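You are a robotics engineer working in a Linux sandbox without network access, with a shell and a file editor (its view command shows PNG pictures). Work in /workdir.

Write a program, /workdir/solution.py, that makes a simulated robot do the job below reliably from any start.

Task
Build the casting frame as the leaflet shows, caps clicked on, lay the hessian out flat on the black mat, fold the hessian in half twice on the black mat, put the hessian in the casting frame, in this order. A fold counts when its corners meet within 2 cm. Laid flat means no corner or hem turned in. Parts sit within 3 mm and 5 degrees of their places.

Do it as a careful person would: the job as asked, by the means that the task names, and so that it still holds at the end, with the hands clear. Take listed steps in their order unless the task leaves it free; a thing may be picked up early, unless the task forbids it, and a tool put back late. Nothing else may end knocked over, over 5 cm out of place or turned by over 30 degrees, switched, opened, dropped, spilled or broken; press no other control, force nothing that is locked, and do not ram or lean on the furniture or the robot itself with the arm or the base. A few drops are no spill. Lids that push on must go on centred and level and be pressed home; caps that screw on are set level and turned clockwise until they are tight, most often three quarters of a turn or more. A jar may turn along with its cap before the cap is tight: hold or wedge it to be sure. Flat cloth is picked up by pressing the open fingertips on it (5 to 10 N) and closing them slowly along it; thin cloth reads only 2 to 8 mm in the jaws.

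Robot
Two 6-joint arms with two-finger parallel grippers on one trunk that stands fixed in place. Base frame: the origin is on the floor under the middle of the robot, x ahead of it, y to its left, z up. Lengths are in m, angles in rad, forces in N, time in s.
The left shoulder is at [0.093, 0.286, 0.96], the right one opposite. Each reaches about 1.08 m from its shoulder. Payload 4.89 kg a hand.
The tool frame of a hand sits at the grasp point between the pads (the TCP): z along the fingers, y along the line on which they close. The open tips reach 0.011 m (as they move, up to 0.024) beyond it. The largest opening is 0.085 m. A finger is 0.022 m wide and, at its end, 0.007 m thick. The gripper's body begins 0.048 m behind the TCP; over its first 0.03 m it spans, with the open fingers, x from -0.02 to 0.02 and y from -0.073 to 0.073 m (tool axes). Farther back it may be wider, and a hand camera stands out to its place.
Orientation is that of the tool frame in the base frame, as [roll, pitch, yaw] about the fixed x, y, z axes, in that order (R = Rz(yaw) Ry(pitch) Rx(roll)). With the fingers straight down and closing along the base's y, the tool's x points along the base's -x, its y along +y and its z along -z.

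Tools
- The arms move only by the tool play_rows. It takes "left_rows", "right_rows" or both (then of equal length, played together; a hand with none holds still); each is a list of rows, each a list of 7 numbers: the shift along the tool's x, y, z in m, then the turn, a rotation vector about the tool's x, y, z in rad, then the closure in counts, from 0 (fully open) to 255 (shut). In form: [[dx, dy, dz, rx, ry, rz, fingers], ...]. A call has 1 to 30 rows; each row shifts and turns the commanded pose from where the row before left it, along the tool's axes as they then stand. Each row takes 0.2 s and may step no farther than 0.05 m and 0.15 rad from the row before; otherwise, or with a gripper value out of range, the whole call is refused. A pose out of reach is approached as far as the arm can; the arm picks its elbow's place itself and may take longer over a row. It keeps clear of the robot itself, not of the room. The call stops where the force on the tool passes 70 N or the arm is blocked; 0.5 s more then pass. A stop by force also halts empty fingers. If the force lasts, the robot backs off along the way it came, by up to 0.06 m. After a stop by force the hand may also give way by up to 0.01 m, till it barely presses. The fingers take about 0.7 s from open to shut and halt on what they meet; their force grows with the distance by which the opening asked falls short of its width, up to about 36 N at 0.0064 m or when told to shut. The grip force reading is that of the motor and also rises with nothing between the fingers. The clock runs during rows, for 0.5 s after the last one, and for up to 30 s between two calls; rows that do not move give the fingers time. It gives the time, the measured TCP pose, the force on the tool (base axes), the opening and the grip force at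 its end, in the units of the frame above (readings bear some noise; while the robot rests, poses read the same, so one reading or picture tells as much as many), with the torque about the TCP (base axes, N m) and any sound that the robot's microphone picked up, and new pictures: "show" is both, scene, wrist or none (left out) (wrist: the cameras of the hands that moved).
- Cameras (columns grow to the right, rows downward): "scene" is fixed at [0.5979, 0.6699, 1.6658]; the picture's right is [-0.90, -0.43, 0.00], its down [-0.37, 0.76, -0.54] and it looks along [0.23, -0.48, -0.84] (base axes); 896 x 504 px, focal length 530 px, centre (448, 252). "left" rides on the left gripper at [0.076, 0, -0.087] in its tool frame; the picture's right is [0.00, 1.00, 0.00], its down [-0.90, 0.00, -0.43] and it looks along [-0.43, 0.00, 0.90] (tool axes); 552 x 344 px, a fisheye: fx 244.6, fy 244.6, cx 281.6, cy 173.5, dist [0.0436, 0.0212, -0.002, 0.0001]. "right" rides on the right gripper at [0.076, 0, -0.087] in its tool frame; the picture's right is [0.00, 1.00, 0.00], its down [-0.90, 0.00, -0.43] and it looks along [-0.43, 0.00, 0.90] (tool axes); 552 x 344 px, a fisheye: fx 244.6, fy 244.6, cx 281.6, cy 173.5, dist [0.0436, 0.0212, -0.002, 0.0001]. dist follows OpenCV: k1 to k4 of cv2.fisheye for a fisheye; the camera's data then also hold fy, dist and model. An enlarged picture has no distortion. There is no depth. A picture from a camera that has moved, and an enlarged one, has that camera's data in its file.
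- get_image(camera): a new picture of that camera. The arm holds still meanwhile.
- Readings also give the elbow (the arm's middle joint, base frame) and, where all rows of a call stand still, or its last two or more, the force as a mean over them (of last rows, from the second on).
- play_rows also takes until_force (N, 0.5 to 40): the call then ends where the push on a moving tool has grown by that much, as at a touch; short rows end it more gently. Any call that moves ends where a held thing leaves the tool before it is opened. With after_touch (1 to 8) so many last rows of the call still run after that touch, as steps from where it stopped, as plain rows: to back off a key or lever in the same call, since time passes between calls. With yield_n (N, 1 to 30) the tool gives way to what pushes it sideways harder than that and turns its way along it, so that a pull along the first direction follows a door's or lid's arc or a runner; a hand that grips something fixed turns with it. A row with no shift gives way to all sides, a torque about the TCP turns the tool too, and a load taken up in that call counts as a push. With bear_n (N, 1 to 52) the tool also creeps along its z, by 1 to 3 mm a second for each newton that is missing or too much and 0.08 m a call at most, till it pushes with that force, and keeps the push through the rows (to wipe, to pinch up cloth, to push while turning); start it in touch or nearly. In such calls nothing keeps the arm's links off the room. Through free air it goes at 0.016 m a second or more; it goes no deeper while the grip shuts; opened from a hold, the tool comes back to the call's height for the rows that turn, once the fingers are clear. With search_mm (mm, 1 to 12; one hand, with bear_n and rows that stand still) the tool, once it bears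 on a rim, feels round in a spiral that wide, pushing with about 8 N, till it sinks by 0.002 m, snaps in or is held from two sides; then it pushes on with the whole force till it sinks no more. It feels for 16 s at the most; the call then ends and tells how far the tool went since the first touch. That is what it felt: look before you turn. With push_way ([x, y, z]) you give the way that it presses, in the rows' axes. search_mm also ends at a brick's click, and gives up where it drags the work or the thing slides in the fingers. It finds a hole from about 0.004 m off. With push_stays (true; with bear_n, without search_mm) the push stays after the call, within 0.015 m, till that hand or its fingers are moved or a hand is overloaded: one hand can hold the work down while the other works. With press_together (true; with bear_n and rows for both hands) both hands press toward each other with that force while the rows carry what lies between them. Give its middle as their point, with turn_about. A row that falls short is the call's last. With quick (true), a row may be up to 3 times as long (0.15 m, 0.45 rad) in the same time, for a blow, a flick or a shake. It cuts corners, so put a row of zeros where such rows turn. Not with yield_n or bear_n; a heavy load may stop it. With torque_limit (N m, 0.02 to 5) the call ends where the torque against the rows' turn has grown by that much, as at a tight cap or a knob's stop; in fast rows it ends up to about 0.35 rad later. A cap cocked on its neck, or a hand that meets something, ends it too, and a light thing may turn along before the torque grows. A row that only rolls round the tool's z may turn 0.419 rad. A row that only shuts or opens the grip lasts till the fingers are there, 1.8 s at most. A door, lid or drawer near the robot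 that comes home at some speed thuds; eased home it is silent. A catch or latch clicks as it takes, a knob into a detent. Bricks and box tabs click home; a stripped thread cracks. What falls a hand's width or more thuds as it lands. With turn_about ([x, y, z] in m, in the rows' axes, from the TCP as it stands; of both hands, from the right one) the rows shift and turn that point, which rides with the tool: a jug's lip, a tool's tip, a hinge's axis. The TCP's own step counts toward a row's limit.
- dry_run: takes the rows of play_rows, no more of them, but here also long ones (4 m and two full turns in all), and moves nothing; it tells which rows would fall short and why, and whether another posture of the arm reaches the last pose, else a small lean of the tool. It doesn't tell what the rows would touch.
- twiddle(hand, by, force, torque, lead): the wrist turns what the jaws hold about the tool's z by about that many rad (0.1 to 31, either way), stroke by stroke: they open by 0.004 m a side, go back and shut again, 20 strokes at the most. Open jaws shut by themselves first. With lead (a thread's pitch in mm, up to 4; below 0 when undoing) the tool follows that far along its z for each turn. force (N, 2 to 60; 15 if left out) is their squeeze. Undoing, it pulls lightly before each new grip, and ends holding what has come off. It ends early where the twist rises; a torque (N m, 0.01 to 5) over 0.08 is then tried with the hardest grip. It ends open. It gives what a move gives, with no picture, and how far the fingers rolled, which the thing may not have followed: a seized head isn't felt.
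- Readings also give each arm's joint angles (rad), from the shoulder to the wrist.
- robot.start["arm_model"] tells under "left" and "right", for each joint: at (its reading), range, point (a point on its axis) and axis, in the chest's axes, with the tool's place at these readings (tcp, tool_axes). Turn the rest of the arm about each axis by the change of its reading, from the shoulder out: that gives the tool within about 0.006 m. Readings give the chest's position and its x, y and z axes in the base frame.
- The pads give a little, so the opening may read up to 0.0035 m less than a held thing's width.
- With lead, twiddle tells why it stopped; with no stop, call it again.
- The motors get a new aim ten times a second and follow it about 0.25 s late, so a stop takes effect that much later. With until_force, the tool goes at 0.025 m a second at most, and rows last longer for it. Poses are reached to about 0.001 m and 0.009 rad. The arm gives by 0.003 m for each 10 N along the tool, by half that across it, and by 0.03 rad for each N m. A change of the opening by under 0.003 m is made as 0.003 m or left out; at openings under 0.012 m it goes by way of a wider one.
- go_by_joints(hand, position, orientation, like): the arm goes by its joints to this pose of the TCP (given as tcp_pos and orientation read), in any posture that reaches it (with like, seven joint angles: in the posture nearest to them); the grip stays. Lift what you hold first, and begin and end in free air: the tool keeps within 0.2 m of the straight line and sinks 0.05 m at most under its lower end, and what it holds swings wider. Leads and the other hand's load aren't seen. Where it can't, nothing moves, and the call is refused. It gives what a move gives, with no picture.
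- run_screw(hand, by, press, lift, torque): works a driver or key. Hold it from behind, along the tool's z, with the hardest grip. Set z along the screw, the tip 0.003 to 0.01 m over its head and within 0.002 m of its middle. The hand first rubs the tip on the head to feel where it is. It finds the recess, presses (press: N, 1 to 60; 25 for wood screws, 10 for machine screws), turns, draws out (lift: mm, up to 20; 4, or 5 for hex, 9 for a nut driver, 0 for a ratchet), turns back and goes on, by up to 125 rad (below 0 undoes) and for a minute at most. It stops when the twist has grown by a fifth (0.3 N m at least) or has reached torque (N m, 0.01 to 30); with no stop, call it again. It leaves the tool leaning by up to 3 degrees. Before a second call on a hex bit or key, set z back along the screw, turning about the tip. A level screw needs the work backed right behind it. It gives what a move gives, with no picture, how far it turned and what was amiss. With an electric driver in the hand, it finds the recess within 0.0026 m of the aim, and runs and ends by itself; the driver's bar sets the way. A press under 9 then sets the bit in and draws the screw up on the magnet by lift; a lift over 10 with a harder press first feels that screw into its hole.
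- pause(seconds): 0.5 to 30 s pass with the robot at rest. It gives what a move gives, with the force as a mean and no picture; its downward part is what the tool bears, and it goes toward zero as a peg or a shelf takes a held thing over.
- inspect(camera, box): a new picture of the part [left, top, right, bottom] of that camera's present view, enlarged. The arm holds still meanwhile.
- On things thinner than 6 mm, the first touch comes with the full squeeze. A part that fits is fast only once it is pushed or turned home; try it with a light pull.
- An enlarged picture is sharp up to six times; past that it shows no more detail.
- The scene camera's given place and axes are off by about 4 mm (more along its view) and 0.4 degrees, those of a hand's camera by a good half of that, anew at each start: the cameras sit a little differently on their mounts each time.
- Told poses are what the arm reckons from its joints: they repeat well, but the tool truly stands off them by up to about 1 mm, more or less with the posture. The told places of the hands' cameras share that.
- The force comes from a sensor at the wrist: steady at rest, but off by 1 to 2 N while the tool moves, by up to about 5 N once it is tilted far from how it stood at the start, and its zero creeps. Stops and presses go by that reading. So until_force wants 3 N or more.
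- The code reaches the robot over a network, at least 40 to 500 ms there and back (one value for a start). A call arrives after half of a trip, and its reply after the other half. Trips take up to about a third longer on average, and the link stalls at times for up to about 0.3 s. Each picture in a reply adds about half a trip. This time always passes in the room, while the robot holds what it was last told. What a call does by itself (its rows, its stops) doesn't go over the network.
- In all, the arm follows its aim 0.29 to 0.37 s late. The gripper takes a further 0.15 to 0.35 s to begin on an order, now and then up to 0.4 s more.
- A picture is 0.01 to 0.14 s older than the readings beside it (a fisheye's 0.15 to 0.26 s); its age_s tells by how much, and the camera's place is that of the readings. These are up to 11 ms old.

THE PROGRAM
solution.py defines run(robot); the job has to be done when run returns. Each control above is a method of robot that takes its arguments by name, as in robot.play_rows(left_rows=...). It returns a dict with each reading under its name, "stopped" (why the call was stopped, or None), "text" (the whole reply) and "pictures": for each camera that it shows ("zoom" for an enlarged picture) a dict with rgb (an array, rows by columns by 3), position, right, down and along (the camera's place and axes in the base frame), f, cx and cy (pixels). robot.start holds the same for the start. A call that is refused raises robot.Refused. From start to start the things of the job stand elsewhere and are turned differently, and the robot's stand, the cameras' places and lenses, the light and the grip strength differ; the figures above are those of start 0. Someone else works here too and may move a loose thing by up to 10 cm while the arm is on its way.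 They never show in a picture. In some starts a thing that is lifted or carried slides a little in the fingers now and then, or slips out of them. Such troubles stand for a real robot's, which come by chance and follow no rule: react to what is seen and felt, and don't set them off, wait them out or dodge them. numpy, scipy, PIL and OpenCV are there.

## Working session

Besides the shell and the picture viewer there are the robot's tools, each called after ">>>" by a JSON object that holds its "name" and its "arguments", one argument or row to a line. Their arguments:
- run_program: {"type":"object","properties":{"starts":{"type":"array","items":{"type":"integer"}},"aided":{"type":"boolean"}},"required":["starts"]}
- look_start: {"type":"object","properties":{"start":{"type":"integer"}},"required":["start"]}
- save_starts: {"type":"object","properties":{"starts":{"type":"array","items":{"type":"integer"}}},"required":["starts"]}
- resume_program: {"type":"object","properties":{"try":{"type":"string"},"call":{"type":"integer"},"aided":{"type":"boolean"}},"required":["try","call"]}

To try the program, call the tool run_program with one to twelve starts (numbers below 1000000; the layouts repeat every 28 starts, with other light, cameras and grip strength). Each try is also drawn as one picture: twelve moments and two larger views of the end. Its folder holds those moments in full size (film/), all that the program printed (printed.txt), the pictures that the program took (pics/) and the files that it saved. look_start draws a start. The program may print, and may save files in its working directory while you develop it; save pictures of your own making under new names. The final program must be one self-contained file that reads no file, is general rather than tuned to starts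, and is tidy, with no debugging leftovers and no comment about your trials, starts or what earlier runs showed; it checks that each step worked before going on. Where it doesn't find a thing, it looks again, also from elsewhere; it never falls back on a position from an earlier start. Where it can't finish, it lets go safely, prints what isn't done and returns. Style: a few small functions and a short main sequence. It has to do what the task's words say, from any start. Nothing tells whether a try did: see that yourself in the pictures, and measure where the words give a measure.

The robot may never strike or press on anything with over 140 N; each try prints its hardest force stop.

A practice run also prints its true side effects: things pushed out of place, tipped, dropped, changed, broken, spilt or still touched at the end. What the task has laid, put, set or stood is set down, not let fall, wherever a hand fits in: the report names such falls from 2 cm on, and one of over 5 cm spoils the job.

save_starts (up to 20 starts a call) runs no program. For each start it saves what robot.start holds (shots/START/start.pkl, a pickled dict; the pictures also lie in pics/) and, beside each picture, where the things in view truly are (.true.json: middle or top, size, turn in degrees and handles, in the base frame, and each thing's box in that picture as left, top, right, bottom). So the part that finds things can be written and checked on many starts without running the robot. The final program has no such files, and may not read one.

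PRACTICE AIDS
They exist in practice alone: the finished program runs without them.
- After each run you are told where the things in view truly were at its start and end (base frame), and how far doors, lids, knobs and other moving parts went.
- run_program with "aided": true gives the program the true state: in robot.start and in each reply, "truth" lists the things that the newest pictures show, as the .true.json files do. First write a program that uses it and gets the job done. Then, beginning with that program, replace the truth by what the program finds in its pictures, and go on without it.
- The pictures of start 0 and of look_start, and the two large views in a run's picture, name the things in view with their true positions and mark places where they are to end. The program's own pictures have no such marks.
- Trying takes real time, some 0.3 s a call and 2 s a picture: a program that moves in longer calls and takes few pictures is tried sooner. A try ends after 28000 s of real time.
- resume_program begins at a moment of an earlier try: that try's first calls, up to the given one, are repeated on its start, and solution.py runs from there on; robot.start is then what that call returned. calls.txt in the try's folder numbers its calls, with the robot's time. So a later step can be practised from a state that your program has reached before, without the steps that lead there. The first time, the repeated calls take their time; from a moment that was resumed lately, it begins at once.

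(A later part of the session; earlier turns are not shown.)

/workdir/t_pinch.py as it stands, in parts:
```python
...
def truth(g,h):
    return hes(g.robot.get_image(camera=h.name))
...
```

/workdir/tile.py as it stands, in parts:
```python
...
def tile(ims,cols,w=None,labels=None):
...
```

```bash
mkdir -p /workdir/src && cd /workdir/src && cat > a_base.py <<'EOF'
"""Builds the casting frame, lays the hessian out, folds it twice and puts it in the frame.

A hand's pose is [x, y, z, yaw, lean_x, lean_y]: the TCP in m, then in degrees the turn about the
vertical and how far the fingertips lean toward +x and +y. The jaws close across the yaw's heading.
"""
import itertools
from collections import namedtuple

import cv2
import numpy as np
from scipy.optimize import least_squares
from scipy.spatial.transform import Rotation

OPEN = 0.085                    # widest opening of the jaws
TIP = 0.0235                    # how far the nearly shut fingertips reach beyond the TCP
CAMERA = np.array([0.076, 0, -0.087])
UP = np.array([0, 0, 1.0])


class Stuck(Exception):
    """A step of the job could not be done."""


# ---------------------------------------------------------------- geometry

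def unit(vector):
    return np.asarray(vector, float) / np.linalg.norm(vector)


def heading(degrees):
    return np.array([np.cos(np.radians(degrees)), np.sin(np.radians(degrees))])


def bearing(vector):
    return np.degrees(np.arctan2(vector[1], vector[0]))


def nearest(angle, to, period=180):
    """The angle, give or take whole periods, that lies nearest to another."""
    return to + (angle - to + period / 2) % period - period / 2


def apart(a, b):
    """Level distance between points."""
    return np.linalg.norm(np.asarray(a)[..., :2] - np.asarray(b)[..., :2], axis=-1)


def spin(yaw):
    return Rotation.from_euler('z', yaw, degrees=True).as_matrix()


def pose(xy, z, yaw=0, lean=(0, 0)):
    return np.array([xy[0], xy[1], z, yaw, *lean], float)


def axes(at):
    """The tool's x, y and z at a pose, as columns."""
    lean = Rotation.from_rotvec([at[5], -at[4], 0], degrees=True).as_matrix()
    return lean @ spin(at[3]) @ np.diag([-1.0, 1, -1])


def shifted(at, by):
    at = np.array(at, float)
    at[:len(by)] += by
    return at


def backed(at, distance):
    return shifted(at, -distance * axes(at)[:, 2])


# ---------------------------------------------------------------- arms

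class Hand:
    def __init__(self, rig, name):
        self.rig, self.name = rig, name
        self.side = 1 if name == 'left' else -1
        self.root = np.array([0.06, 0.42 * self.side, 0.96])
        self.opening = self.width if self.read('gripper_force') < 5 else 0.0
        self.mount_error = np.zeros(6)

    def read(self, name):
        return self.rig.state[f'{self.name}_{name}']

    @property
    def width(self):
        return self.read('grip_width')

    @property
    def pose(self):
        tool = Rotation.from_euler('xyz', self.read('orientation')).as_matrix()
        lean = heading(bearing(tool[:, 2])) * np.degrees(np.arccos(np.clip(-tool[2, 2], -1, 1)))
        yaw = -bearing(axes([0, 0, 0, 0, *lean]).T @ tool[:, 0])
        joints = np.degrees(self.read('joint angles'))
        return np.array([*self.read('tcp_pos'), nearest(yaw, (joints[6] - joints[0]) * self.side, 360), *lean])

    def slack(self, at):
        """How much farther the arm could stretch at a pose."""
        fingers = axes(at)[:, 2]
        wrist = at[:3] - 0.242 * fingers - self.root
        swing = bearing(wrist) + self.side * np.degrees(np.arcsin(0.134 / np.hypot(*wrist[:2])))
        forearm = wrist - 0.1 * unit(np.cross(fingers, [*heading(swing + 90), 0]))
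        return 0.817 - np.hypot(forearm[:2] @ heading(swing), forearm[2])

    def reachable(self, at, margin=0.008):
        """The pose, leaning outward as far as the arm needs."""
        at = np.array(at, float)
        while self.slack(at) < margin and np.hypot(*at[4:]) < 65:
            at[4:] += 0.5 * unit((at[:3] - self.root)[:2])
        return at

    def go(self, *goals, **options):
        return self.rig.move(*[{self: goal} for goal in goals], **options)

    def settle(self, at):
        """Goes to a pose and takes out what is left of the arm's error."""
        for _ in range(4):
            self.go(at, still=1)
            error = np.abs(self.pose - at)
            if error[:3].max() < 0.0003 and error[3:].max() < 0.12:
                break

    def feel(self, to, force=4):
        """Moves gently toward a pose; tells whether something was met on the way."""
        return not self.go(to, step=0.005, until_force=force)

    def grip(self, opening, **options):
        self.go((None, opening), still=2, **options)

    def look(self, half=160, row=160):
        """An undistorted picture from the hand's camera."""
        box = [281 - half, row - half, 281 + half, row + half]
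        return remounted(self.rig.robot.inspect(camera=self.name, box=box)['pictures']['zoom'], self.mount_error)


class Rig:
    def __init__(self, robot):
        self.robot, self.state = robot, robot.start
        self.left, self.right = Hand(self, 'left'), Hand(self, 'right')

    def move(self, *legs, step=0.04, turn=7.5, jaw=1.0, still=0, **options):
        """Plays legs, each {hand: pose or (pose, opening)}; tells whether they ran to their end."""
        ways = {hand: [np.r_[hand.pose, hand.opening]] for leg in legs for hand in leg}
        for leg in legs:
            changes = {}
            for hand, way in ways.items():
                at, opening = leg[hand] if isinstance(leg.get(hand), tuple) else (leg.get(hand), None)
                goal = np.r_[way[-1][:6] if at is None else hand.reachable(at),
                             way[-1][6] if opening is None else opening]
                changes[hand] = goal - way[-1]
            count = int(np.ceil(max(max(np.linalg.norm(d[:3]) / step, np.linalg.norm(d[3:6]) / turn,
                                        abs(d[6]) / jaw, 1e-3) for d in changes.values())))
            for hand, way in ways.items():
                between = [way[-1] + changes[hand] * (i + 1) / count for i in range(count)]
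                way += [np.r_[hand.reachable(at[:6], 0.004), at[6]] for at in between]
        for way in ways.values():
            way += [way[-1]] * still
        for first in range(0, len(way) - 1, 30):
            parts = {hand: way[first:first + 31] for hand, way in ways.items()}
            self.state = self.robot.play_rows(**{f'{h.name}_rows': rows(part) for h, part in parts.items()}, **options)
            for hand, part in parts.items():
                hand.opening = part[-1][6]
            if self.state['stopped'] or any('out of reach' in key for key in self.state):
                return False
        return True


def rows(way):
    return [[*map(float, axes(a).T @ (b - a)[:3]),
             *map(float, Rotation.from_matrix(axes(a).T @ axes(b)).as_rotvec()),
             int(np.clip(round((0.0853 - b[6]) / 0.000334), 0, 255))] for a, b in zip(way, way[1:])]


# ---------------------------------------------------------------- pictures

def camera_axes(picture):
    return np.array([picture['right'], picture['down'], picture['along']]).T


def remounted(picture, error):
    """The picture with its camera shifted and turned by the error of its mount."""
    frame = camera_axes(picture)
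    right, down, along = (frame @ Rotation.from_rotvec(error[3:]).as_matrix()).T
    return {**picture, 'position': picture['position'] + frame @ error[:3], 'right': right, 'down': down, 'along': along}


def project(picture, points):
    local = (np.asarray(points, float) - picture['position']) @ camera_axes(picture)
    return local[..., :2] / np.maximum(local[..., 2:], 1e-3) * picture['f'] + (picture['cx'], picture['cy'])


def on_plane(picture, pixels, z):
    """Where the pixels' rays meet a level plane."""
    flat = (np.asarray(pixels, float) - (picture['cx'], picture['cy'])) / picture['f']
    rays = np.concatenate([flat, np.ones_like(flat[..., :1])], -1) @ camera_axes(picture).T
    return picture['position'] + rays * (z - picture['position'][2]) / rays[..., 2:]


def shades(picture):
    """Per pixel the logarithms of red over green, of blue over green, and of red."""
    red, green, blue = cv2.split(np.log(cv2.GaussianBlur(picture['rgb'].astype(np.float32), (0, 0), 0.9) + 2))
    return np.dstack([red - green, blue - green, red])


def sample(picture, image, points):
    """The image's values at a two-dimensional array of points; NaN outside the picture."""
    pixels = project(picture, points).astype(np.float32)
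    return cv2.remap(image, pixels, None, cv2.INTER_LINEAR, borderValue=(np.nan,) * 4)


def plane_grid(centre, half, z, cell):
    steps = np.arange(-half, half, cell)
    return np.dstack([*np.meshgrid(centre[0] + steps, centre[1] + steps, indexing='ij'), np.full((len(steps),) * 2, z)])


def disc(diameter):
    return cv2.getStructuringElement(cv2.MORPH_ELLIPSE, (diameter, diameter))


def blobs(mask, least=30):
    """The outlines of a mask's patches, largest first."""
    outlines = cv2.findContours(np.uint8(mask), cv2.RETR_EXTERNAL, cv2.CHAIN_APPROX_NONE)[0]
    return [o[:, 0] for o in sorted(outlines, key=cv2.contourArea, reverse=True) if cv2.contourArea(o) > least]
EOF
cat > b_see.py <<'EOF'


# ---------------------------------------------------------------- finding the frame's parts

Fence = namedtuple('Fence', 'name length hole tongue redness')     # hole: from the middle; tongue: below the top
LONG = Fence('long fence', 0.248, 0.107, 0.018, (0.33, 0.85))
SHORT = Fence('short fence', 0.218, 0.092, 0.0, (-0.14, 0.22))
THICK, TALL, TONGUE = 0.018, 0.036, 0.0265          # a fence's section, and the length of a tongue
CAP = 0.018                                         # a cap's width and height
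INLAY = np.array([0.096, 0.081])                    # half the size of the blue inlay
INLAY_TOP, BASE_TOP, PIN_TOP = 0.019, 0.018, 0.066  # above the table
Frame = namedtuple('Frame', 'centre yaw table')


def inlay_outline(picture, z):
    """The outline of the blue patch that has the inlay's size, or None."""
    rgb = cv2.GaussianBlur(picture['rgb'].astype(np.float32), (0, 0), 0.9)
    for outline in blobs(rgb[..., 2] > rgb[..., 0], 3000) + blobs(shades(picture)[..., 1] > 0.12, 3000):
        size = sorted(cv2.minAreaRect(np.float32(on_plane(picture, outline, z)[:, :2]))[1], reverse=True)
        if np.abs(size / (2 * INLAY) - 1).max() < 0.2:
            return outline[::max(1, len(outline) // 200)]
    return None


def inlay_guess(picture, outline, z):
    centre, size, yaw = cv2.minAreaRect(np.float32(on_plane(picture, outline, z)[:, :2]))
    return np.array([*centre, z, nearest(yaw + 90 * (size[1] > size[0]), 0)])


def fit_inlay(views, guess):
    """The inlay's x, y, z and yaw, and the error of the camera's mount, from (picture, outline) pairs."""
    def misfit(p):
        local = [(on_plane(remounted(picture, p[4:]), outline, p[2]) - p[:3]) @ spin(p[3]) for picture, outline in views]
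        return 1000 * np.r_[(np.abs(np.vstack(local)[:, :2]) - INLAY).max(1), p[4:7], 0.6 * p[7:]]
    best = least_squares(misfit, np.r_[guess, np.zeros(6)], loss='soft_l1', x_scale=np.r_[[1e-3] * 3, 0.1, [1e-3] * 6])
    return best.x[:4], best.x[4:]


def fence_edges(kind, gap):
    """For each edge of a fence's top, points just inside and just outside it; the origin is the top's middle."""
    run, edges = np.linspace(-1, 1, 24), []
    for sign in (1, -1):
        ring = np.array([*heading(172 * run), 0 * run]).T
        edges += [[np.c_[run * (kind.length / 2 - TONGUE), 0 * run + sign * (THICK / 2 + d), 0 * run] for d in (-gap, gap)],
                  [np.c_[0 * run + sign * (kind.length / 2 + d), run * 0.006, 0 * run - kind.tongue] for d in (-gap, gap)],
                  [ring * (0.0038 - d) + (sign * kind.hole, 0, -kind.tongue) for d in (-gap, gap)]]
    return np.array(edges)


def fit_fence(picture, kind, place, guess, spans):
    """Finds the three numbers for which place(numbers) -> (origin, axes) lays a fence on the picture's edges."""
    image, best, spans = shades(picture), np.array(guess, float), np.array(spans, float)
    for gap in (0.002, 0.001, 0.0006, 0.0006):
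        trials = best + spans * list(itertools.product(np.linspace(-1, 1, 7), repeat=3))
        edges = fence_edges(kind, gap)
        points = np.array([origin + edges.reshape(-1, 3) @ turn.T for origin, turn in map(place, trials)])
        values = sample(picture, image, points).reshape(len(trials), *edges.shape)
        steps = np.linalg.norm(np.nan_to_num(values[:, :, 0] - values[:, :, 1]).mean(2), axis=-1)
        scores = np.tanh(steps / 0.8) @ np.tile([2, 1, 1], 2)
        best, spans = trials[scores.argmax()], spans / 2.5
    return best, scores.max()


def fit_standing(picture, kind, guess, top):
    return fit_fence(picture, kind, lambda p: ([p[0], p[1], top], spin(p[2])), guess, (0.006, 0.006, 3))


def strip_kernel(length, yaw, cell):
    """Rewards a strip as wide as a fence and marks down what goes on beyond its ends."""
    reach = int(length / 2 / cell) + 14
    along, across = np.abs(np.moveaxis(np.mgrid[-reach:reach + 1, -reach:reach + 1].T @ spin(yaw)[:2, :2][::-1], -1, 0)).transpose(0, 1, 2) * cell
    inside, beyond = [(across < 0.007) & (along >= a) & (along < b) for a, b in ((0, length / 2), (length / 2 + 0.008, length / 2 + 0.026))]
    return np.float32(inside / inside.sum() - 0.25 * beyond / beyond.sum())


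def see_fences(picture, kind, frame):
    """x, y and yaw of the fences of a kind that stand on the table."""
    cell, top = 0.002, frame.table + TALL
    grid = plane_grid(on_plane(picture, (276, 250), top), 0.42, top, cell)
    redness, blueness, light = cv2.split(np.nan_to_num(sample(picture, shades(picture), grid)))
    ridge = cv2.morphologyEx(light, cv2.MORPH_TOPHAT, disc(15)) > 0.2
    mask = np.float32(ridge & (redness > kind.redness[0]) & (redness < kind.redness[1]) & (blueness < 0.05))
    yaws = np.arange(-150, 30, 2.0)
    scores = np.array([cv2.filter2D(mask, -1, strip_kernel(kind.length - 0.004, yaw, cell)) for yaw in yaws])
    found = []
    while scores.max() > 0.55:
        turn, row, column = np.unravel_index(scores.argmax(), scores.shape)
        along, across, _ = np.abs((grid - grid[row, column]) @ spin(yaws[turn])).transpose(2, 0, 1)
        scores[:, (along < 0.15) & (across < 0.017)] = 0
        fence, clarity = fit_standing(picture, kind, [*grid[row, column, :2], yaws[turn]], top)
        found.append((fence, clarity))
    return found


def see_caps(picture, z):
    """The middles of the red caps, taken to lie at a height."""
    redness = shades(picture)[..., 0]
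    found = []
    for outline in blobs(cv2.morphologyEx(np.uint8(redness > 0.72), cv2.MORPH_OPEN, disc(3)), 25):
        pixel, size, _ = cv2.minAreaRect(outline)
        middle = on_plane(picture, pixel, z)
        size = np.array(size) / picture['f'] * ((middle - picture['position']) @ picture['along'])
        if 0.8 * CAP < size.min() and size.max() < 1.9 * CAP and 1 < outline.min() and outline.max() < len(redness) - 2:
            found.append(middle)
    return found
EOF
cd .. && cat > mk.py <<'EOF'
import glob
open('/workdir/core.py','w').write(''.join(open(f).read() for f in sorted(glob.glob('/workdir/src/*.py'))))
EOF
python3 - <<'EOF'
import re
s=open('/workdir/src/b_see.py').read()
s=s.replace("""    along, across = np.abs(np.moveaxis(np.mgrid[-reach:reach + 1, -reach:reach + 1].T @ spin(yaw)[:2, :2][::-1], -1, 0)).transpose(0, 1, 2) * cell
""","""    along, across, _ = np.abs(plane_grid((cell / 2,) * 2, (reach + 0.5) * cell - 1e-9, 0, cell) @ spin(yaw)).transpose(2, 0, 1)
""")
open('/workdir/src/b_see.py','w').write(s)
EOF
python3 mk.py && cat > /tmp/t.py <<'EOF'
import pickle,sys,glob,time
sys.path.insert(0,'/workdir')
from core import *
np.set_printoptions(precision=1,suppress=True,linewidth=200)
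for r in sorted(glob.glob('runs/020*'),key=lambda p:int(p.split('start')[1]))[:int(sys.argv[1])]:
    L=lambda n:pickle.load(open(f'{r}/{n}.pkl','rb')); T=pickle.load(open(r+'/truth.pk','rb')); t0=time.time()
    views=[(c,inlay_outline(c,0.76)) for c in [L(f'cal{i}') for i in range(5)]]
    views=[v for v in views if v[1] is not None]
    p,e=fit_inlay(views,inlay_guess(*views[0],0.76)); F=Frame(p[:2],p[3],p[2]-INLAY_TOP)
    print(r[-7:],len(views),(p[:3]-[0.77,0.305,0.759])*1e3,round(p[3],2))
    for n,ks in(('over',(LONG,SHORT)),('hov0',(LONG,)),('hov1',(SHORT,))):
        c=remounted(L(n),e); o=[]
        for k in ks:
            for f,s in see_fences(c,k,F):
                t=min([t for t in T if t['name']==k.name],key=lambda t:apart(t['centre'],f))
                o.append(f"{k.name[0]}{np.r_[(f[:2]-t['centre'][:2])*1e3,nearest(f[2]-t['yaw'],0)]}{s:.1f}")
        if n=='over':
            for f in see_caps(c,F.table+0.009): o.append('c%s'%((f-min([t['centre'] for t in T if 'cap' in t['name']],key=lambda t:apart(t,f)))[:2]*1e3))
        print('   ',n,*o)
    print('    cap',[(f-min([t['centre'] for t in T if 'cap' in t['name']],key=lambda t:apart(t,f)))[:2]*1e3 for f in see_caps(remounted(L('cap'),e),F.table+0.009)],round(time.time()-t0))
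EOF
python3 /tmp/t.py 12
```

```text
_start0 5 [ 1.   0.  -0.3] 0.09
    over l[ 1.4 -1.7  0.5]2.5 l[-0.  -1.4  0. ]2.2 s[ 0.7  1.2 -0.2]2.8 s[ 2.2  1.4 -0. ]3.1 s[-202.9  390.3   89.8]1.4 s[ 13.3 100.3 -13.4]0.7 s[149.1 548.3 -64.1]1.4 s[178.9 128.9   0.1]0.6 s[-22.    7.8  18.5]0.7 s[-203.1  190.3  -89.9]1.2 c[ 3.3 -4.2] c[ 2.8 -4.3] c[ 1.4 -3.3] c[371.5 -54.1]
    hov0 l[ 0.7 -1.4  0.3]4.0 l[-1.5  1.4 -0.2]3.1
    hov1 s[ 1.3 -0.2 -0.2]4.4 s[-0.7 -2.2  0.1]4.2 s[97.  93.7 83.6]2.3 s[-23.3  -2.7  14.1]2.6
    cap [array([-2. ,  0.7]), array([0.9, 2.4]), array([ 0.5, -1.3])] 4
_start1 5 [-1.4  1.2  0.1] 0.27
    over l[-1.9  1.2  0.1]2.5 l[-2.4  2.2  0. ]2.3 s[-0.6  4.1  0.1]2.7 s[-0.3  3.8  0.1]2.8 s[271.  508.9 -51.7]0.8 s[42.  19.1 66.7]0.8 s[194.2 -57.5  49.9]0.7 s[22.1 19.1 85.1]0.7 s[19.5 58.9 46.6]0.7 s[ 21.1   1.2 -13.7]1.1 s[70.  34.5 49.1]0.8 s[288.9 558.1 -45.9]1.4 s[195.4  -2.8  14.7]0.7 c[-0.9 -0.8] c[-2.  -0.7] c[-2.1  0.4] c[ 286.3 -130.6]
    hov0 l[-2.1 16.6  0. ]3.5 l[-3.2  0.9  0.1]3.6
    hov1 s[-2.1  1.8  0.3]4.8 s[-1.2  1.   0.1]4.5 s[262.6 -72.5  30.6]0.3 s[ 45.2 118.  -68.3]0.9 s[18.2 55.3 45.8]1.5 s[ 43.3 103.3 -66.6]0.8 s[ 16.9  12.  -15.2]0.9 s[-28.9  -0.7  17.2]1.2 s[146.2 116.8  87.2]0.9
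    cap [array([-2.8,  0.7]), array([-1.8,  0. ])] 4
_start2 5 [-0.4 -1.6 -0.2] -0.03
    over l[-1.3 -2.1  0.1]2.2 l[-1.8 -2.4  0.5]1.9 s[-1.6  0.1  0.2]2.3 s[-0.1 -0.1  0.2]2.6 s[-191.8  385.7   85.7]1.3 s[ 39.  -57.7  72.6]0.6 s[21.9  8.3 22.4]0.5 s[ 30.  -63.8  78.9]0.4 s[ 14.7 -33.   50.7]0.4 s[ 59.9 -36.3  38.8]0.4 s[19.6  4.9 13.1]1.2 c[ 1.3 -3.4] c[ 0.6 -3. ] c[-0.  -4.1] c[ 392.9 -268.8]
    hov0 l[-1.2 -2.4  0.1]3.6 l[-2.9 -2.1  0.4]3.1
    hov1 s[-2.8 -2.4  0.3]3.8 s[-0.3 -2.   0.2]4.2 s[ 292.  -155.9   11.1]0.9 s[ 271.5 -126.2    9.4]1.0 s[ 21.1 -46.3  54.9]1.1 s[32.2  2.8 22.1]1.4 s[ 252.5 -194.4   47.9]1.5 s[ 308.8 -170.     4.4]0.7 s[ 18.3 -22.7  54.1]0.8 s[ 259.3 -160.6  -12.3]1.1
    cap [array([ 0.1, -3. ])] 4
_start3 5 [-0.7 -1.  -1.2] 0.06
    over l[-1.1 -1.7  0. ]2.3 l[-2.9 -1.3  0.1]2.0 s[-2.1  0.6  0.2]2.4 s[-0.6  0.6 -0.3]2.7 s[ 32.2 -17.5  66.9]0.6 s[ 248.  -142.3   62.2]1.3 s[ 21.  -34.8  75.7]0.4 s[ 301.2 -175.6   42.8]0.8 s[265.7 -96.2  52.9]0.8 s[30.6 17.5 26.3]0.5 s[15.2 -3.2 43.7]0.5 s[149.9 -53.1  89.5]0.4 c[-0.3 -2.5] c[-1.9 -2.2] c[-1.2 -2.7] c[ 341.5 -208.7]
    hov0 l[-0.2 -2.2 -0.2]4.0 l[-9.9 27.3  0.1]2.4
    hov1 s[-1.4 -3.1  0.4]4.5 s[ 0.5 -2.7 -0.2]5.0 s[ 291.2 -144.8   11.4]0.7 s[ 28.8 -13.1  59.1]0.9 s[ 279.1 -142.8    3.2]0.9 s[37.6 -5.3 33.2]0.8 s[ 320.  -143.3   -0.9]0.4 s[ 32.7 -38.6  67.4]0.7 s[ 253.6 -106.5   42.6]0.6 s[91.3 57.1 74.3]1.5 s[ 337.  -128.4   38.9]0.4
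    cap [array([-0.2, -2.8]), array([-0. , -1.2])] 4
_start4 5 [ 0.5 -0.   0.4] 0.09
    over l[-0.8  0.1  0.6]2.5 l[-1.3 -0.5 -0.1]2.0 s[-0.6  2.5  0.2]2.4 s[-1.3  1.9  0.5]2.1 s[209.9 519.  -46.4]0.6 s[198.8 -69.1  69.2]0.6 s[ 77.4 -13.3  65.2]0.9 s[ 23.1 -11.3 -19.5]0.6 c[ 0.9 -1.6] c[ 0.6 -2.6] c[-0.2 -0.8] c[ 377.8 -124.5]
    hov0 l[ 0.7 -0.4  0.3]3.8 l[-0.1 -0.5  0.1]2.8
    hov1 s[ 0.1 -0.   0.4]4.3 s[1.1 0.1 0.1]4.5 s[254.3 -59.8   9.1]0.7 s[225.8 -47.7  14.8]0.5 s[239.7 -18.2  27.8]0.8 s[221.5  46.6  39.8]0.7 s[17.3 -3.2 -6.8]1.4 s[37.8  8.3 66.9]0.8 s[274.8 -60.5   0.7]0.5 s[203.1 -46.2  44.2]0.7 s[27.  30.8 51.1]0.7 s[184.5  66.1  59.4]0.8 s[ 14.3 113.9  88.5]1.2 s[-24.6  -1.6  15.8]1.3 s[173.5  30.6   2.5]0.8
    cap [array([ 1.7, -1.5]), array([ 1. , -1.9]), array([ 1. , -1.1])] 4
_start5 5 [-0.8 -0.2  0.6] 0.03
    over l[-1.7 -1.2 -0.2]2.7 l[-1.9 -1.2  0.3]2.5 s[-1.5  1.1  0.2]3.1 s[-1.4  1.1 -0. ]3.2 s[266.3 519.4 -48.4]0.7 s[ 87.6 -12.8  64. ]1.1 s[37.9  2.3 77.1]0.6 s[10.7 53.8 39.8]0.9 s[ 10.4  -8.9 -18.4]0.9 s[77.9 11.2 53.4]0.9 s[21.4  5.  14.6]1.0 s[281.8 418.5 -73.7]0.7 s[319.5 540.4 -69.5]0.5 s[-30.9 -14.9  13.9]0.8 c[ 0.6 -3.2] c[ 0.1 -3.2] c[-0.8 -3.5] c[ 404.  -192.8]
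    hov0 l[-1.2 -1.1 -0.2]4.3 l[-0.1 19.7  0.4]2.5
    hov1 s[-1.6  0.4  0.1]5.1 s[-1.1 -0.5  0.2]4.8 s[120.5 -30.1  61.1]1.5 s[260.7 -40.5  25.9]0.8 s[242.1 -56.3  13.5]0.5 s[274.3 -34.4  34.8]0.5 s[ 48.3 112.4 -75.1]0.9 s[188.7   1.4   3.4]1.2 s[124.  101.5  81.2]1.5 s[ 273.9 -116.9   33.4]0.7 s[27.5 48.4 43.2]1.2 s[223.7 -63.4  75.3]0.8 s[-23.6  -3.   17.9]1.3 s[35.8  3.9 72.3]0.6 s[ 238.1 -126.1   48.1]1.1 s[160.8 -19.9  88.7]1.0 s[173.   75.3  55.6]0.6 s[ 45.7  99.2 -67.9]1.0
    cap [array([-2.4, -0.7]), array([-0.6, -0.6])] 4
_start6 5 [ 1.6 -0.3  0.6] -0.04
    over l[ 1.4 -1.9  0. ]2.4 l[ 0.  -1.4  0. ]2.0 s[-0.   0.2  0.1]2.4 s[ 0.7 -0.2  0.1]2.5 s[224.6 503.8 -44.2]0.7 s[40.4  2.6 64.6]0.8 s[33.2 -3.7 73.5]0.8 s[206.  -94.5  48.3]0.6 s[210.3 -23.4   0.2]0.8 s[-21.6 -11.4  18.3]0.8 s[152.5  -9.4  88.7]1.1 s[62.  30.5 46.5]0.6 c[ 2.  -3.5] c[ 1.7 -2.8] c[ 0.9 -2.8] c[ 328.9 -136.1]
    hov0 l[-1.  -1.7 -0.1]3.4 l[ 1.7 -1.7 -0.1]4.1
    hov1 s[ 1.5 -2.6  0.2]4.8 s[ 0.7 -2.5  0. ]4.5 s[ 54.2  94.4 -82.5]1.2 s[ 50.   79.8 -72.7]0.6
    cap [array([ 1.5, -1.5])] 4
_start7 5 [-0.9 -0.1 -0. ] -0.03
    over l[-0.9 -0.9 -0.3]2.5 l[-2.2 -1.4  0.6]2.2 s[-1.3  0.7  0. ]2.5 s[-1.   0.6 -0.6]2.8 s[310.1 649.3  63.8]0.2 s[-194.6  387.1  -88.3]1.4 s[236.4 587.6 -51.8]1.8 s[224.8 594.6 -62.2]1.5 s[ 19.4 127.7 -16.9]0.5 s[166.7 134.7   1.8]0.5 c[ 0.7 -3.3] c[-0.7 -2.7] c[305.8 -25.9]
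    hov0 l[-2.8 -2.2  0.4]3.4 l[-1.  -1.1 -0.6]3.9
    hov1 s[-0.5 -2.7 -0.1]4.8 s[ 0.  -2.4 -0.5]5.0
    cap [array([-2.2, -1.2]), array([ 0.1, -2.2])] 3
_start8 5 [0.2 1.6 0. ] 0.11
    over l[-0.9  1.8  0.3]1.9 l[-1.2  1.3 -0.1]1.6 s[0.6 3.5 0.5]2.0 s[-0.9  3.3  0.1]1.8 s[206.6 -70.9  57.1]0.7 s[ 287.6 -128.2   33.4]0.6 s[-21.2  11.3  17.5]0.6 s[284.3 549.6 -64.3]0.6 s[ 258.9 -128.3   38.4]0.6 s[285.6 556.3 -49. ]0.5 s[ 291.3 -183.2    4.6]0.2 c[1.2 0.9] c[0.4 1.5] c[0.4 1.2] c[ 330.  -225.6]
    hov0 l[-0.4 21.2  0.3]2.5 l[-1.2  1.6  0.1]3.1
    hov1 s[0.8 1.6 0.6]4.5 s[-0.3  1.5  0.1]4.0 s[ 275.2 -112.8   -3.3]1.0 s[242.  -82.8  -2.2]1.3 s[242.2 -99.9   6.4]0.5 s[ 21.1  -0.4 -13.2]1.0 s[ 29.7 -28.4  48.9]1.1 s[ 43.6 -25.1  38.1]0.7 s[18.1 -5.3 15.1]1.0 s[ 214.3 -151.    42.5]1.2 s[173.2 -75.9  -2.2]0.8 s[ 99.9 -55.6  56. ]1.0 s[ 8.1 52.  14.4]0.6
    cap [array([-21.9,  67.8])] 4
_start9 5 [ 0.2  1.3 -0.4] -0.13
    over l[ 2.1 -1.9  0.2]2.9 l[ 1.  -1.2 -0.1]2.4 l[ 15.6 -15.5 -13.8]0.8 s[ 0.5  0.5 -0.2]2.6 s[ 1.3  0.5 -0.5]2.7 s[-196.5  362.6  -85.3]1.4 s[232.2 547.1 -47.5]0.7 s[-9.5 22.4 14.4]0.8 s[ 15.  -25.6  47.4]0.4 s[ 99.7 -66.6  84.4]0.8 s[13.1 27.  20.9]0.7 c[ 4.3 -3. ] c[ 4.4 -2.3] c[ 2.8 -1.8] c[ 404.5 -224.9]
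    hov0 l[-0.7  0.7 -0.4]3.6 l[ 0.2 -0.2  0. ]4.0
    hov1 s[ 0.3  1.  -0.1]4.6 s[ 0.7  0.6 -0.2]4.7 s[ 220.2 -127.1   14.4]0.7 s[ 248.9 -110.5   -5.2]1.4 s[227.2 -82.5  -3.9]1.0 s[ 27.3 -38.8  43.7]1.2 s[ 209.  -138.5   24.7]0.7 s[ 44.3 -40.   33. ]0.9 s[219.1 -32.5 -21.6]0.5 s[190.6 -47.3  41. ]0.5 s[159.5 -90.4  81.3]0.6 s[280.9 -62.9  33. ]0.7 s[18.7 50.   5.3]0.5
    cap [array([ 0.2, -0.6]), array([ 0.7, -0.9])] 4
start10 5 [-1.1  1.8  0. ] 0.18
    over l[-0.2 -0.8 -0.1]2.1 l[0.2 0.2 0.1]1.9 s[1.6 2.2 0.3]2.4 s[2.  2.  0.3]2.6 s[-192.   381.5  -89.9]1.5 s[ 88.1 -99.4  61.8]0.6 s[263.6 574.3 -46.4]0.6 s[ 46.6 -89.7  73.1]0.5 s[22.8  5.7 13.3]0.7 s[ 49.6 -53.8  36.7]0.4 s[207.9 -39.6  58.2]0.8 s[ 195.7 -138.5    8.2]0.6 s[-20.6   7.5  18. ]0.8 s[272.  570.  -63.6]0.7 s[213.2 -25.5  52.6]0.6 s[319.8 640.9 -26.6]0.4 c[ 0.2 -3.3] c[ 1.4 -5.5] c[ 0.4 -2.6] c[ 346.1 -260.7]
    hov0 l[ 0.5 26.6  0.1]1.8 l[-0.4 -0.  -0.2]3.9
    hov1 s[-1.4  1.1  0.3]4.0 s[-0.2  0.8  0.3]4.2 s[ 295.2 -163.     4.3]0.9 s[ 275.3 -141.7    5.2]0.8 s[ 48.6 -79.6  43.1]1.0 s[ 256.6 -163.5  -20.1]0.9 s[ 11.5 -52.4  57. ]0.7 s[22.5  4.6 15.1]1.4 s[ 263.7 -212.    41.4]1.3 s[ 218.  -177.7    8.6]0.8 s[ 311.6 -169.1    0.7]0.8
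    cap [array([-0.5, -1.6])] 4
start11 5 [-0.9  0.1 -0.1] 0.25
    over l[-2.6 -1.7  0.7]2.1 l[-3.6 -1.7  0.2]1.8 s[-2.1  1.3 -0.1]2.1 s[-1.6  1.5  0.7]2.3 s[ 57.1 -54.5  70.9]0.5 s[-22.1   4.  -12.6]0.7 s[ 46.7 -64.1  79.8]0.4 s[ 37.1 -29.6  47.1]0.4 c[-0.8 -3.5] c[-2.5 -3.9] c[ 396.9 -247.8]
    hov0 l[-0.6 12.6  0.7]2.6 l[-2.6  2.4  0.2]2.6
    hov1 s[-1.3 -2.1  0. ]4.1 s[-0.2 -1.   0.4]4.3 s[ 88.5 -72.   65.6]1.0 s[ 325.  -171.3   31.9]0.4 s[ 403.7 -241.7   88.3]0.2 s[ 311.6 -182.    23.1]0.4 s[ 31.1 -14.9  41.1]1.1 s[ 59.1 -68.4  73.4]1.0 s[ 395.  -210.7  -81.7]0.2
    cap [array([-2.1, -0. ]), array([-0.1, -2.7]), array([ 0.8, -1.4])] 4
```

```bash
cd /workdir && python3 - <<'EOF'
s=open('src/b_see.py').read()
a=s.index('def fit_fence'); b=s.index('def see_caps')
s=s[:a]+'''def fit_fence(picture, kind, place, spans):
    """Finds the three numbers for which place(numbers) -> (origin, axes) lays a fence on the picture's edges."""
    image, best, spans = shades(picture), np.zeros(3), np.array(spans, float)
    for gap, count in ((0.002, 25), (0.001, 15), (0.0006, 11), (0.0006, 11)):
        trials = best + spans * list(itertools.product(*[np.linspace(-1, 1, n) for n in (count, 7, 7)]))
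        edges = fence_edges(kind, gap)
        points = np.array([origin + edges.reshape(-1, 3) @ turn.T for origin, turn in map(place, trials)])
        values = sample(picture, image, points).reshape(len(trials), *edges.shape)
        steps = np.linalg.norm(np.nan_to_num(values[:, :, 0] - values[:, :, 1]).mean(2), axis=-1)
        scores = np.tanh(steps / 0.8) @ np.tile([2, 1, 1], 2)
        best, spans = trials[scores.argmax()], spans * (3 / count, 0.4, 0.4)
    return best, scores.max()


def fit_standing(picture, kind, middle, yaw):
    """x, y and yaw of a level fence whose top's middle is near a point, and how clearly it shows."""
    def place(p):
        return middle + spin(yaw) @ (p[0], p[1], 0), spin(yaw + p[2])
    best, clarity = fit_fence(picture, kind, place, (0.024, 0.006, 3))
    return np.array([*place(best)[0][:2], yaw + best[2]]), clarity


def strip_kernel(length, yaw, cell):
    """Rewards a strip as wide as a fence and marks down what goes on beyond its ends."""
    along, across, _ = np.abs(plane_grid((0, 0), 0.15, 0, cell) @ spin(yaw)).transpose(2, 0, 1)
    inside = (across < 0.007) & (along < length / 2)
    beyond = (across < 0.007) & (np.abs(along - length / 2 - 0.016) < 0.009)
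    return np.float32(inside / inside.sum() - 0.25 * beyond / beyond.sum())


def see_fences(picture, kind, table):
    """x, y and yaw of the fences of a kind that stand on the table."""
    cell, top = 0.002, table + TALL
    grid = plane_grid(on_plane(picture, (276, 250), top), 0.42, top, cell)
    redness, blueness, light = cv2.split(np.nan_to_num(sample(picture, shades(picture), grid)))
    ridge = cv2.morphologyEx(light, cv2.MORPH_TOPHAT, disc(15)) > 0.2
    mask = np.float32(ridge & (redness > kind.redness[0]) & (redness < kind.redness[1]) & (blueness < 0.05)
                      & (light > kind.light))
    yaws = np.arange(-150, 30, 2.0)
    scores = np.array([cv2.filter2D(mask, -1, strip_kernel(kind.length, yaw, cell)) for yaw in yaws])
    found = []
    while scores.max() > 0.55:
        turn, row, column = np.unravel_index(scores.argmax(), scores.shape)
        along, across, _ = np.abs((grid - grid[row, column]) @ spin(yaws[turn])).transpose(2, 0, 1)
        scores[:, (along < 0.15) & (across < 0.017)] = 0
        found.append(fit_standing(picture, kind, grid[row, column], yaws[turn]))
    return found


'''+s[b:]
s=s.replace("hole tongue redness')","hole tongue redness light')").replace("(0.33, 0.85))","(0.33, 0.85), 3.0)").replace("(-0.14, 0.22))","(-0.14, 0.22), 4.7)")
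open('src/b_see.py','w').write(s)
s=open('src/a_base.py').read()
s=s.replace("np.arange(-half, half, cell)","np.arange(-half, half + cell / 2, cell)")
open('src/a_base.py','w').write(s)
EOF
python3 mk.py; cat > /tmp/t.py <<'EOF'
import pickle,sys,glob,time
sys.path.insert(0,'/workdir')
from core import *
import core
np.set_printoptions(precision=1,suppress=True,linewidth=200)
for size in (0.096,0.0967,0.0975):
  core.INLAY=np.array([size,size-0.015]); E={}; bad=[]
  for r in sorted(glob.glob('runs/020*'),key=lambda p:int(p.split('start')[1])):
    L=lambda n:pickle.load(open(f'{r}/{n}.pkl','rb')); T=pickle.load(open(r+'/truth.pk','rb')); t0=time.time()
    views=[(c,inlay_outline(c,0.76)) for c in [L(f'cal{i}') for i in range(5)]]
    p,e=fit_inlay(views,inlay_guess(*views[0],0.76)); F=Frame(p[:2],p[3],p[2]-INLAY_TOP); off=p[:2]-[0.77,0.305]
    E.setdefault('cam',[]).append(np.r_[e[:3]*1e3,np.degrees(e[3:])*10,(p[2]-0.759)*1e3])
    for n,ks in(('over',(LONG,SHORT)),('hov0',(LONG,)),('hov1',(SHORT,))):
        if n=='over' and size!=0.0967: continue
        c=remounted(L(n),e)
        for k in ks:
            for f,s in see_fences(c,k,F.table):
                t=min([t for t in T if t['name']==k.name],key=lambda t:apart(t['centre'],f)); d=np.r_[(f[:2]-t['centre'][:2]-off)*1e3,nearest(f[2]-t['yaw'],0),s]
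                if np.abs(d[:3]).max()>5: bad.append((r[-2:],n,k.name[0],*np.round(d,1).tolist()))
                else: E.setdefault(n+k.name[0],[]).append(d)
    for f in see_caps(remounted(L('cap'),e),F.table+0.009):
        d=((f-min([t['centre'] for t in T if 'cap' in t['name']],key=lambda t:apart(t,f)))[:2]-off)*1e3
        if abs(d).max()<9: E.setdefault('cap',[]).append(d)
  print(size)
  for k,v in E.items(): print(' ',k,len(v),np.mean(v,0),np.std(v,0),np.min(v,0)[-1].round(1))
  if size==0.0967: print(bad)
EOF
python3 /tmp/t.py
```

```text
0.096
  cam 12 [-1.  -0.3  2.7 -0.3  1.7  0.3 -0. ] [1.  1.8 2.8 1.5 2.3 0.5 0.5] -1.2
  hov0l 22 [-0.8 -0.7  0.   3.6] [1.  1.  0.3 0.4] 2.6
  hov1s 24 [-0.1 -0.9  0.1  4.5] [0.8 1.  0.2 0.3] 3.8
  cap 22 [-0.  -1.1] [1.1 1.2] -3.3
0.0967
  cam 12 [-1.   0.2  0.6 -0.2  1.7  0.2 -0.1] [1.  1.8 2.8 1.5 2.3 0.5 0.5] -1.2
  overl 24 [-0.6 -0.8  0.1  2.2] [1.  1.  0.3 0.3] 1.6
  overs 24 [0.2 0.2 0.1 2.5] [1.2 1.  0.3 0.3] 1.7
  hov0l 22 [-0.4 -0.2  0.1  3.8] [0.6 0.5 0.3 0.4] 3.1
  hov1s 24 [-0.1 -0.6  0.1  4.8] [0.6 1.  0.2 0.4] 3.8
  cap 22 [ 0.2 -1.6] [0.8 1.1] -3.9
[('t0', 'over', 's', -204.2, 391.1, 89.9, 1.4), ('t0', 'over', 's', 12.5, 105.8, -13.0, 0.7), ('t0', 'over', 's', 178.1, 168.3, 1.3, 0.6), ('t0', 'over', 's', -21.8, -8.4, -18.3, 1.2), ('t0', 'over', 's', 148.8, 549.6, -64.1, 1.4), ('t0', 'over', 's', -204.2, 190.0, -89.7, 1.2), ('t0', 'hov1', 's', 96.0, 94.3, 83.5, 2.3), ('t1', 'over', 's', 45.0, 14.0, 68.9, 1.0), ('t1', 'over', 's', 23.9, 16.7, 85.4, 0.6), ('t1', 'over', 's', 20.9, 57.2, 46.3, 0.8), ('t1', 'over', 's', 23.0, -1.8, -13.8, 1.0), ('t1', 'over', 's', 72.2, 32.5, 49.2, 0.8), ('t1', 'hov1', 's', 259.8, -71.0, 35.0, 0.4), ('t1', 'hov1', 's', 33.3, 41.2, 48.2, 1.3), ('t2', 'over', 's', -191.7, 388.2, 85.8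, 1.3), ('t2', 'over', 's', 54.7, -63.1, 68.4, 0.6), ('t2', 'over', 's', 32.0, 5.3, 20.8, 0.7), ('t2', 'over', 's', 45.2, -66.4, 81.0, 0.6), ('t2', 'over', 's', 32.8, -44.9, 52.1, 0.4), ('t2', 'hov1', 's', 297.1, -160.6, 12.4, 1.0), ('t2', 'hov1', 's', 283.3, -140.9, 9.7, 1.2), ('t2', 'hov1', 's', 21.7, -46.0, 55.2, 1.0), ('t2', 'hov1', 's', 49.1, -46.7, 40.6, 0.7), ('t2', 'hov1', 's', 31.8, 4.7, 21.4, 1.4), ('t2', 'hov1', 's', 313.3, -184.1, 5.9, 1.1), ('t3', 'over', 's', 39.7, -27.4, 51.2, 0.6), ('t3', 'over', 's', 290.4, -162.4, 44.9, 0.9), ('t3', 'over', 's', 35.7, -38.1, 73.7, 0.6), ('t3', 'over', 's', 246.8, -140.8, 62.6, 1.2), ('t3', 'over', 's', 39.9, 13.3, 27.1, 0.7), ('t3', 'over', 's', 10.7, 25.9, 43.0, 0.6), ('t3', 'hov0', 'l', -8.4, 28.5, 0.1, 2.4), ('t3', 'hov1', 's', 276.7, -44.8, 29.1, 0.6), ('t3', 'hov1', 's', 293.8, -145.0, 10.7, 0.7), ('t3', 'hov1', 's', 39.3, -34.6, 51.8, 0.9), ('t3', 'hov1', 's', 282.7, -143.0, 2.5, 0.9), ('t3', 'hov1', 's', 38.5, 9.4, 25.6, 1.4), ('t3', 'hov1', 's', 34.5, -44.1, 70.6, 0.8), ('t4', 'over', 's', 83.1, -8.9, 60.0, 1.0), ('t4', 'hov0', 'l', -3.5, 20.9, 0.1, 2.9), ('t4', 'hov1', 's', 228.5, -29.1, 19.3, 0.6), ('t4', 'hov1', 's', 235.8, -19.1, 23.6, 0.8), ('t4', 'hov1', 's', 242.4, 9.2, 24.4, 0.8), ('t4', 'hov1', 's', 36.5, 8.8, 66.8, 0.9), ('t4', 'hov1', 's', 268.7, -5.2, 43.1, 0.4), ('t4', 'hov1', 's', 14.4, -2.3, -8.7, 1.9), ('t5', 'over', 's', 90.3, -19.7, 66.9, 1.6), ('t5', 'over', 's', 52.6, -5.3, 75.3, 0.9), ('t5', 'over', 's', 41.8, 32.4, 45.0, 0.7), ('t5', 'over', 's', 95.9, -0.4, 51.5, 1.1), ('t5', 'over', 's', -26.1, -4.6, 16.1, 1.1), ('t5', 'hov1', 's', 102.4, -19.7, 61.3, 1.7), ('t5', 'hov1', 's', 242.1, -31.9, 11.9, 0.7), ('t5', 'hov1', 's', 193.2, -25.2, 2.9, 1.4), ('t5', 'hov1', 's', 272.4, -56.4, 24.6, 0.9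), ('t5', 'hov1', 's', 107.8, 104.8, 81.2, 1.6), ('t5', 'hov1', 's', 265.4, -16.6, 35.0, 0.6), ('t5', 'hov1', 's', 26.0, 39.4, 41.2, 1.4), ('t5', 'hov1', 's', 278.2, -118.9, 33.3, 0.7), ('t5', 'hov1', 's', 44.7, 101.3, -65.7, 1.3), ('t5', 'hov1', 's', 52.0, -4.7, 75.8, 1.1), ('t5', 'hov1', 's', 214.4, -100.5, 46.2, 1.6), ('t5', 'hov1', 's', 207.4, -67.3, 75.8, 1.3), ('t6', 'over', 's', 39.5, 1.3, 65.4, 0.8), ('t6', 'over', 's', 49.3, -11.6, 86.6, 0.7), ('t6', 'over', 's', 27.2, -7.2, -17.7, 0.8), ('t6', 'over', 's', 151.7, -9.7, 88.5, 1.0), ('t6', 'over', 's', 233.9, 7.2, 54.5, 0.7), ('t6', 'hov1', 's', 52.0, 95.7, -82.4, 1.2), ('t7', 'over', 's', -194.1, 388.1, -88.2, 1.4), ('t7', 'over', 's', 344.7, 637.1, 57.7, 0.3), ('t7', 'over', 's', 239.2, 589.8, -51.9, 1.8), ('t7', 'over', 's', -14.3, 52.7, -27.1, 0.4), ('t7', 'over', 's', -19.4, -0.9, 15.5, 0.9), ('t7', 'over', 's', 232.9, 599.9, -61.9, 1.5), ('t7', 'over', 's', 167.1, 171.0, 1.8, 0.6), ('t7', 'over', 's', -194.5, 186.2, -88.0, 1.2), ('t8', 'over', 's', -21.1, -4.1, 13.1, 0.9), ('t8', 'hov1', 's', 270.0, -109.4, -4.1, 1.1), ('t8', 'hov1', 's', 244.4, -85.1, -3.1, 1.3), ('t8', 'hov1', 's', 21.3, -4.0, -13.4, 1.0), ('t8', 'hov1', 's', 30.0, -31.4, 49.3, 1.0), ('t8', 'hov1', 's', 218.1, -95.0, 29.7, 0.4), ('t8', 'hov1', 's', 35.7, 8.9, 23.3, 1.3), ('t8', 'hov1', 's', 82.2, -58.5, 56.4, 1.0), ('t8', 'hov1', 's', 174.7, -77.8, -2.5, 0.8), ('t8', 'hov1', 's', 207.3, -143.8, 45.8, 1.1), ('t8', 'hov1', 's', 280.7, -124.8, -4.1, 0.9), ('t9', 'over', 'l', 15.9, 0.9, -11.0, 0.9), ('t9', 'over', 's', -197.1, 362.1, -85.4, 1.4), ('t9', 'over', 's', 33.2, -41.4, 48.8, 0.6), ('t9', 'over', 's', 114.5, -61.9, 75.3, 0.9), ('t9', 'over', 's', -20.8, -5.3, 13.3, 0.9), ('t9', 'hov1', 's', 27.5, -42.1, 44.2, 1.2), ('t9', 'hov1', 's',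 224.6, -136.9, 15.7, 0.7), ('t9', 'hov1', 's', 221.4, -68.6, -14.1, 0.6), ('t9', 'hov1', 's', 53.9, -37.2, 26.5, 1.0), ('t9', 'hov1', 's', 259.7, -135.5, -5.9, 1.5), ('t9', 'hov1', 's', 229.0, -105.4, -3.7, 1.4), ('t9', 'hov1', 's', 215.7, -171.9, 34.9, 1.1), ('t9', 'hov1', 's', 152.1, -104.1, 78.3, 0.7), ('10', 'over', 's', 91.1, -103.8, 62.8, 0.7), ('10', 'over', 's', 67.6, -100.9, 71.9, 0.8), ('10', 'over', 's', 24.3, 3.4, 13.5, 0.7), ('10', 'over', 's', 81.9, -78.0, 39.1, 0.4), ('10', 'over', 's', 199.8, -154.2, 7.5, 0.5), ('10', 'over', 's', -18.8, -6.5, -17.6, 1.0), ('10', 'hov1', 's', 314.1, -175.5, 3.0, 1.0), ('10', 'hov1', 's', 276.0, -161.5, 5.5, 0.9), ('10', 'hov1', 's', 50.2, -82.7, 43.4, 1.0), ('10', 'hov1', 's', 267.9, -216.3, 41.5, 1.3), ('10', 'hov1', 's', 29.4, -64.4, 51.8, 0.9), ('10', 'hov1', 's', 21.6, -13.1, 22.3, 0.7), ('11', 'over', 's', 74.5, -60.3, 65.9, 0.6), ('11', 'over', 's', 61.3, -68.1, 78.0, 0.5), ('11', 'over', 's', 52.4, -36.2, 46.2, 0.5), ('11', 'hov1', 's', 143.0, -103.6, 53.4, 1.0), ('11', 'hov1', 's', 433.3, -234.3, 87.6, 0.2), ('11', 'hov1', 's', 321.4, -160.3, 31.2, 0.5), ('11', 'hov1', 's', -20.3, 1.4, -12.8, 1.5), ('11', 'hov1', 's', 59.9, -69.4, 73.6, 1.0), ('11', 'hov1', 's', 329.7, -193.4, 27.0, 0.4)]
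0.0975
  cam 12 [-1.1  0.7 -1.8 -0.   1.8  0.  -0.3] [1.  1.8 2.8 1.5 2.3 0.5 0.5] -1.3
  hov0l 23 [-0.   0.5  0.1  3.7] [0.5 0.6 0.3 0.4] 2.8
  hov1s 24 [-0.2  0.   0.1  4.2] [0.6 0.9 0.2 0.4] 3.3
  cap 22 [ 0.4 -2.2] [0.7 1.1] -4.5
```

```bash
cd /workdir && python3 - <<'EOF'
s=open('src/b_see.py').read()
a=s.index('def fit_fence'); b=s.index('def strip_kernel')
s=s[:a]+'''def edge_steps(picture, image, kind, places, gap):
    """For fences at several (origin, axes): the image's mean step from outside to inside across each edge."""
    edges = fence_edges(kind, gap)
    points = np.array([origin + edges.reshape(-1, 3) @ turn.T for origin, turn in places])
    values = sample(picture, image, points).reshape(len(points), *edges.shape)
    return np.nan_to_num(values[:, :, 0] - values[:, :, 1]).mean(2)


def fit_fence(picture, kind, place, spans):
    """The three numbers for which place(numbers) -> (origin, axes) lays a fence on the picture's edges.

    With them come the steps in colour across the fence's two sides, its ends and its holes.
    """
    image, best, spans = shades(picture), np.zeros(3), np.array(spans, float)
    for gap, count in ((0.002, 25), (0.001, 15), (0.0006, 11), (0.0006, 11)):
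        trials = best + spans * list(itertools.product(*[np.linspace(-1, 1, n) for n in (count, 7, 7)]))
        steps = np.linalg.norm(edge_steps(picture, image, kind, map(place, trials), gap), axis=-1)
        best = trials[(np.tanh(steps / 0.8) @ np.tile([2, 1, 1], 2)).argmax()]
        spans *= (3 / count, 0.4, 0.4)
    return best, edge_steps(picture, image, kind, [place(best)], 0.002)[0].reshape(2, 3, 3).swapaxes(0, 1)


def fit_standing(picture, kind, middle, yaw):
    """x, y and yaw of a level fence whose top's middle is near a point, and the steps across its edges."""
    def place(p):
        return middle + spin(yaw) @ (p[0], p[1], 0), spin(yaw + p[2])
    best, steps = fit_fence(picture, kind, place, (0.024, 0.006, 3))
    return np.array([*place(best)[0][:2], yaw + best[2]]), steps


'''+s[b:]
s=s.replace("INLAY = np.array([0.096, 0.081])","INLAY = np.array([0.097, 0.082])")
open('src/b_see.py','w').write(s)
EOF
python3 mk.py; cat > /tmp/t.py <<'EOF'
import pickle,sys,glob,time
sys.path.insert(0,'/workdir')
from core import *
np.set_printoptions(precision=2,suppress=True,linewidth=200)
E={}
for r in sorted(glob.glob('runs/020*'),key=lambda p:int(p.split('start')[1])):
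    L=lambda n:pickle.load(open(f'{r}/{n}.pkl','rb')); T=pickle.load(open(r+'/truth.pk','rb')); t0=time.time()
    views=[(c,inlay_outline(c,0.76)) for c in [L(f'cal{i}') for i in range(5)]]
    p,e=fit_inlay(views,inlay_guess(*views[0],0.76)); F=Frame(p[:2],p[3],p[2]-INLAY_TOP); off=p[:2]-[0.77,0.305]
    for n,ks in(('over',(LONG,SHORT)),('hov0',(LONG,)),('hov1',(SHORT,))):
        c=remounted(L(n),e)
        for k in ks:
            for f,s in see_fences(c,k,F.table):
                t=min([t for t in T if t['name']==k.name],key=lambda t:apart(t['centre'],f)); d=np.r_[(f[:2]-t['centre'][:2]-off)*1e3,nearest(f[2]-t['yaw'],0)]
                s=s[...,2]; E.setdefault((n,k.name[0],np.abs(d).max()<5),[]).append([s[0].min(),s[1].min(),s[1].max(),s[2].min(),s[2].max(),min(s[0].min(),s[1].max(),s[2].max())])
for k,v in sorted(E.items()): print(k,len(v),np.min(v,0) if k[2] else np.max(v,0))
EOF
python3 /tmp/t.py
```

```text
('hov0', 'l', np.False_) 2 [ 0.51  0.    1.08 -0.33  0.23  0.01]
('hov0', 'l', np.True_) 22 [ 0.43  0.14  0.53 -0.2   1.45  0.43]
('hov1', 's', np.False_) 70 [0.4  0.51 1.24 0.48 1.63 0.19]
('hov1', 's', np.True_) 24 [0.68 0.65 1.17 0.55 1.36 0.68]
('over', 'l', np.False_) 1 [-0.04  0.05  0.26 -0.47  0.61 -0.04]
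('over', 'l', np.True_) 24 [0.34 0.26 0.29 0.27 0.36 0.29]
('over', 's', np.False_) 59 [0.38 0.37 1.99 0.19 0.85 0.13]
('over', 's', np.True_) 24 [0.37 0.6  0.74 0.36 0.39 0.37]
```

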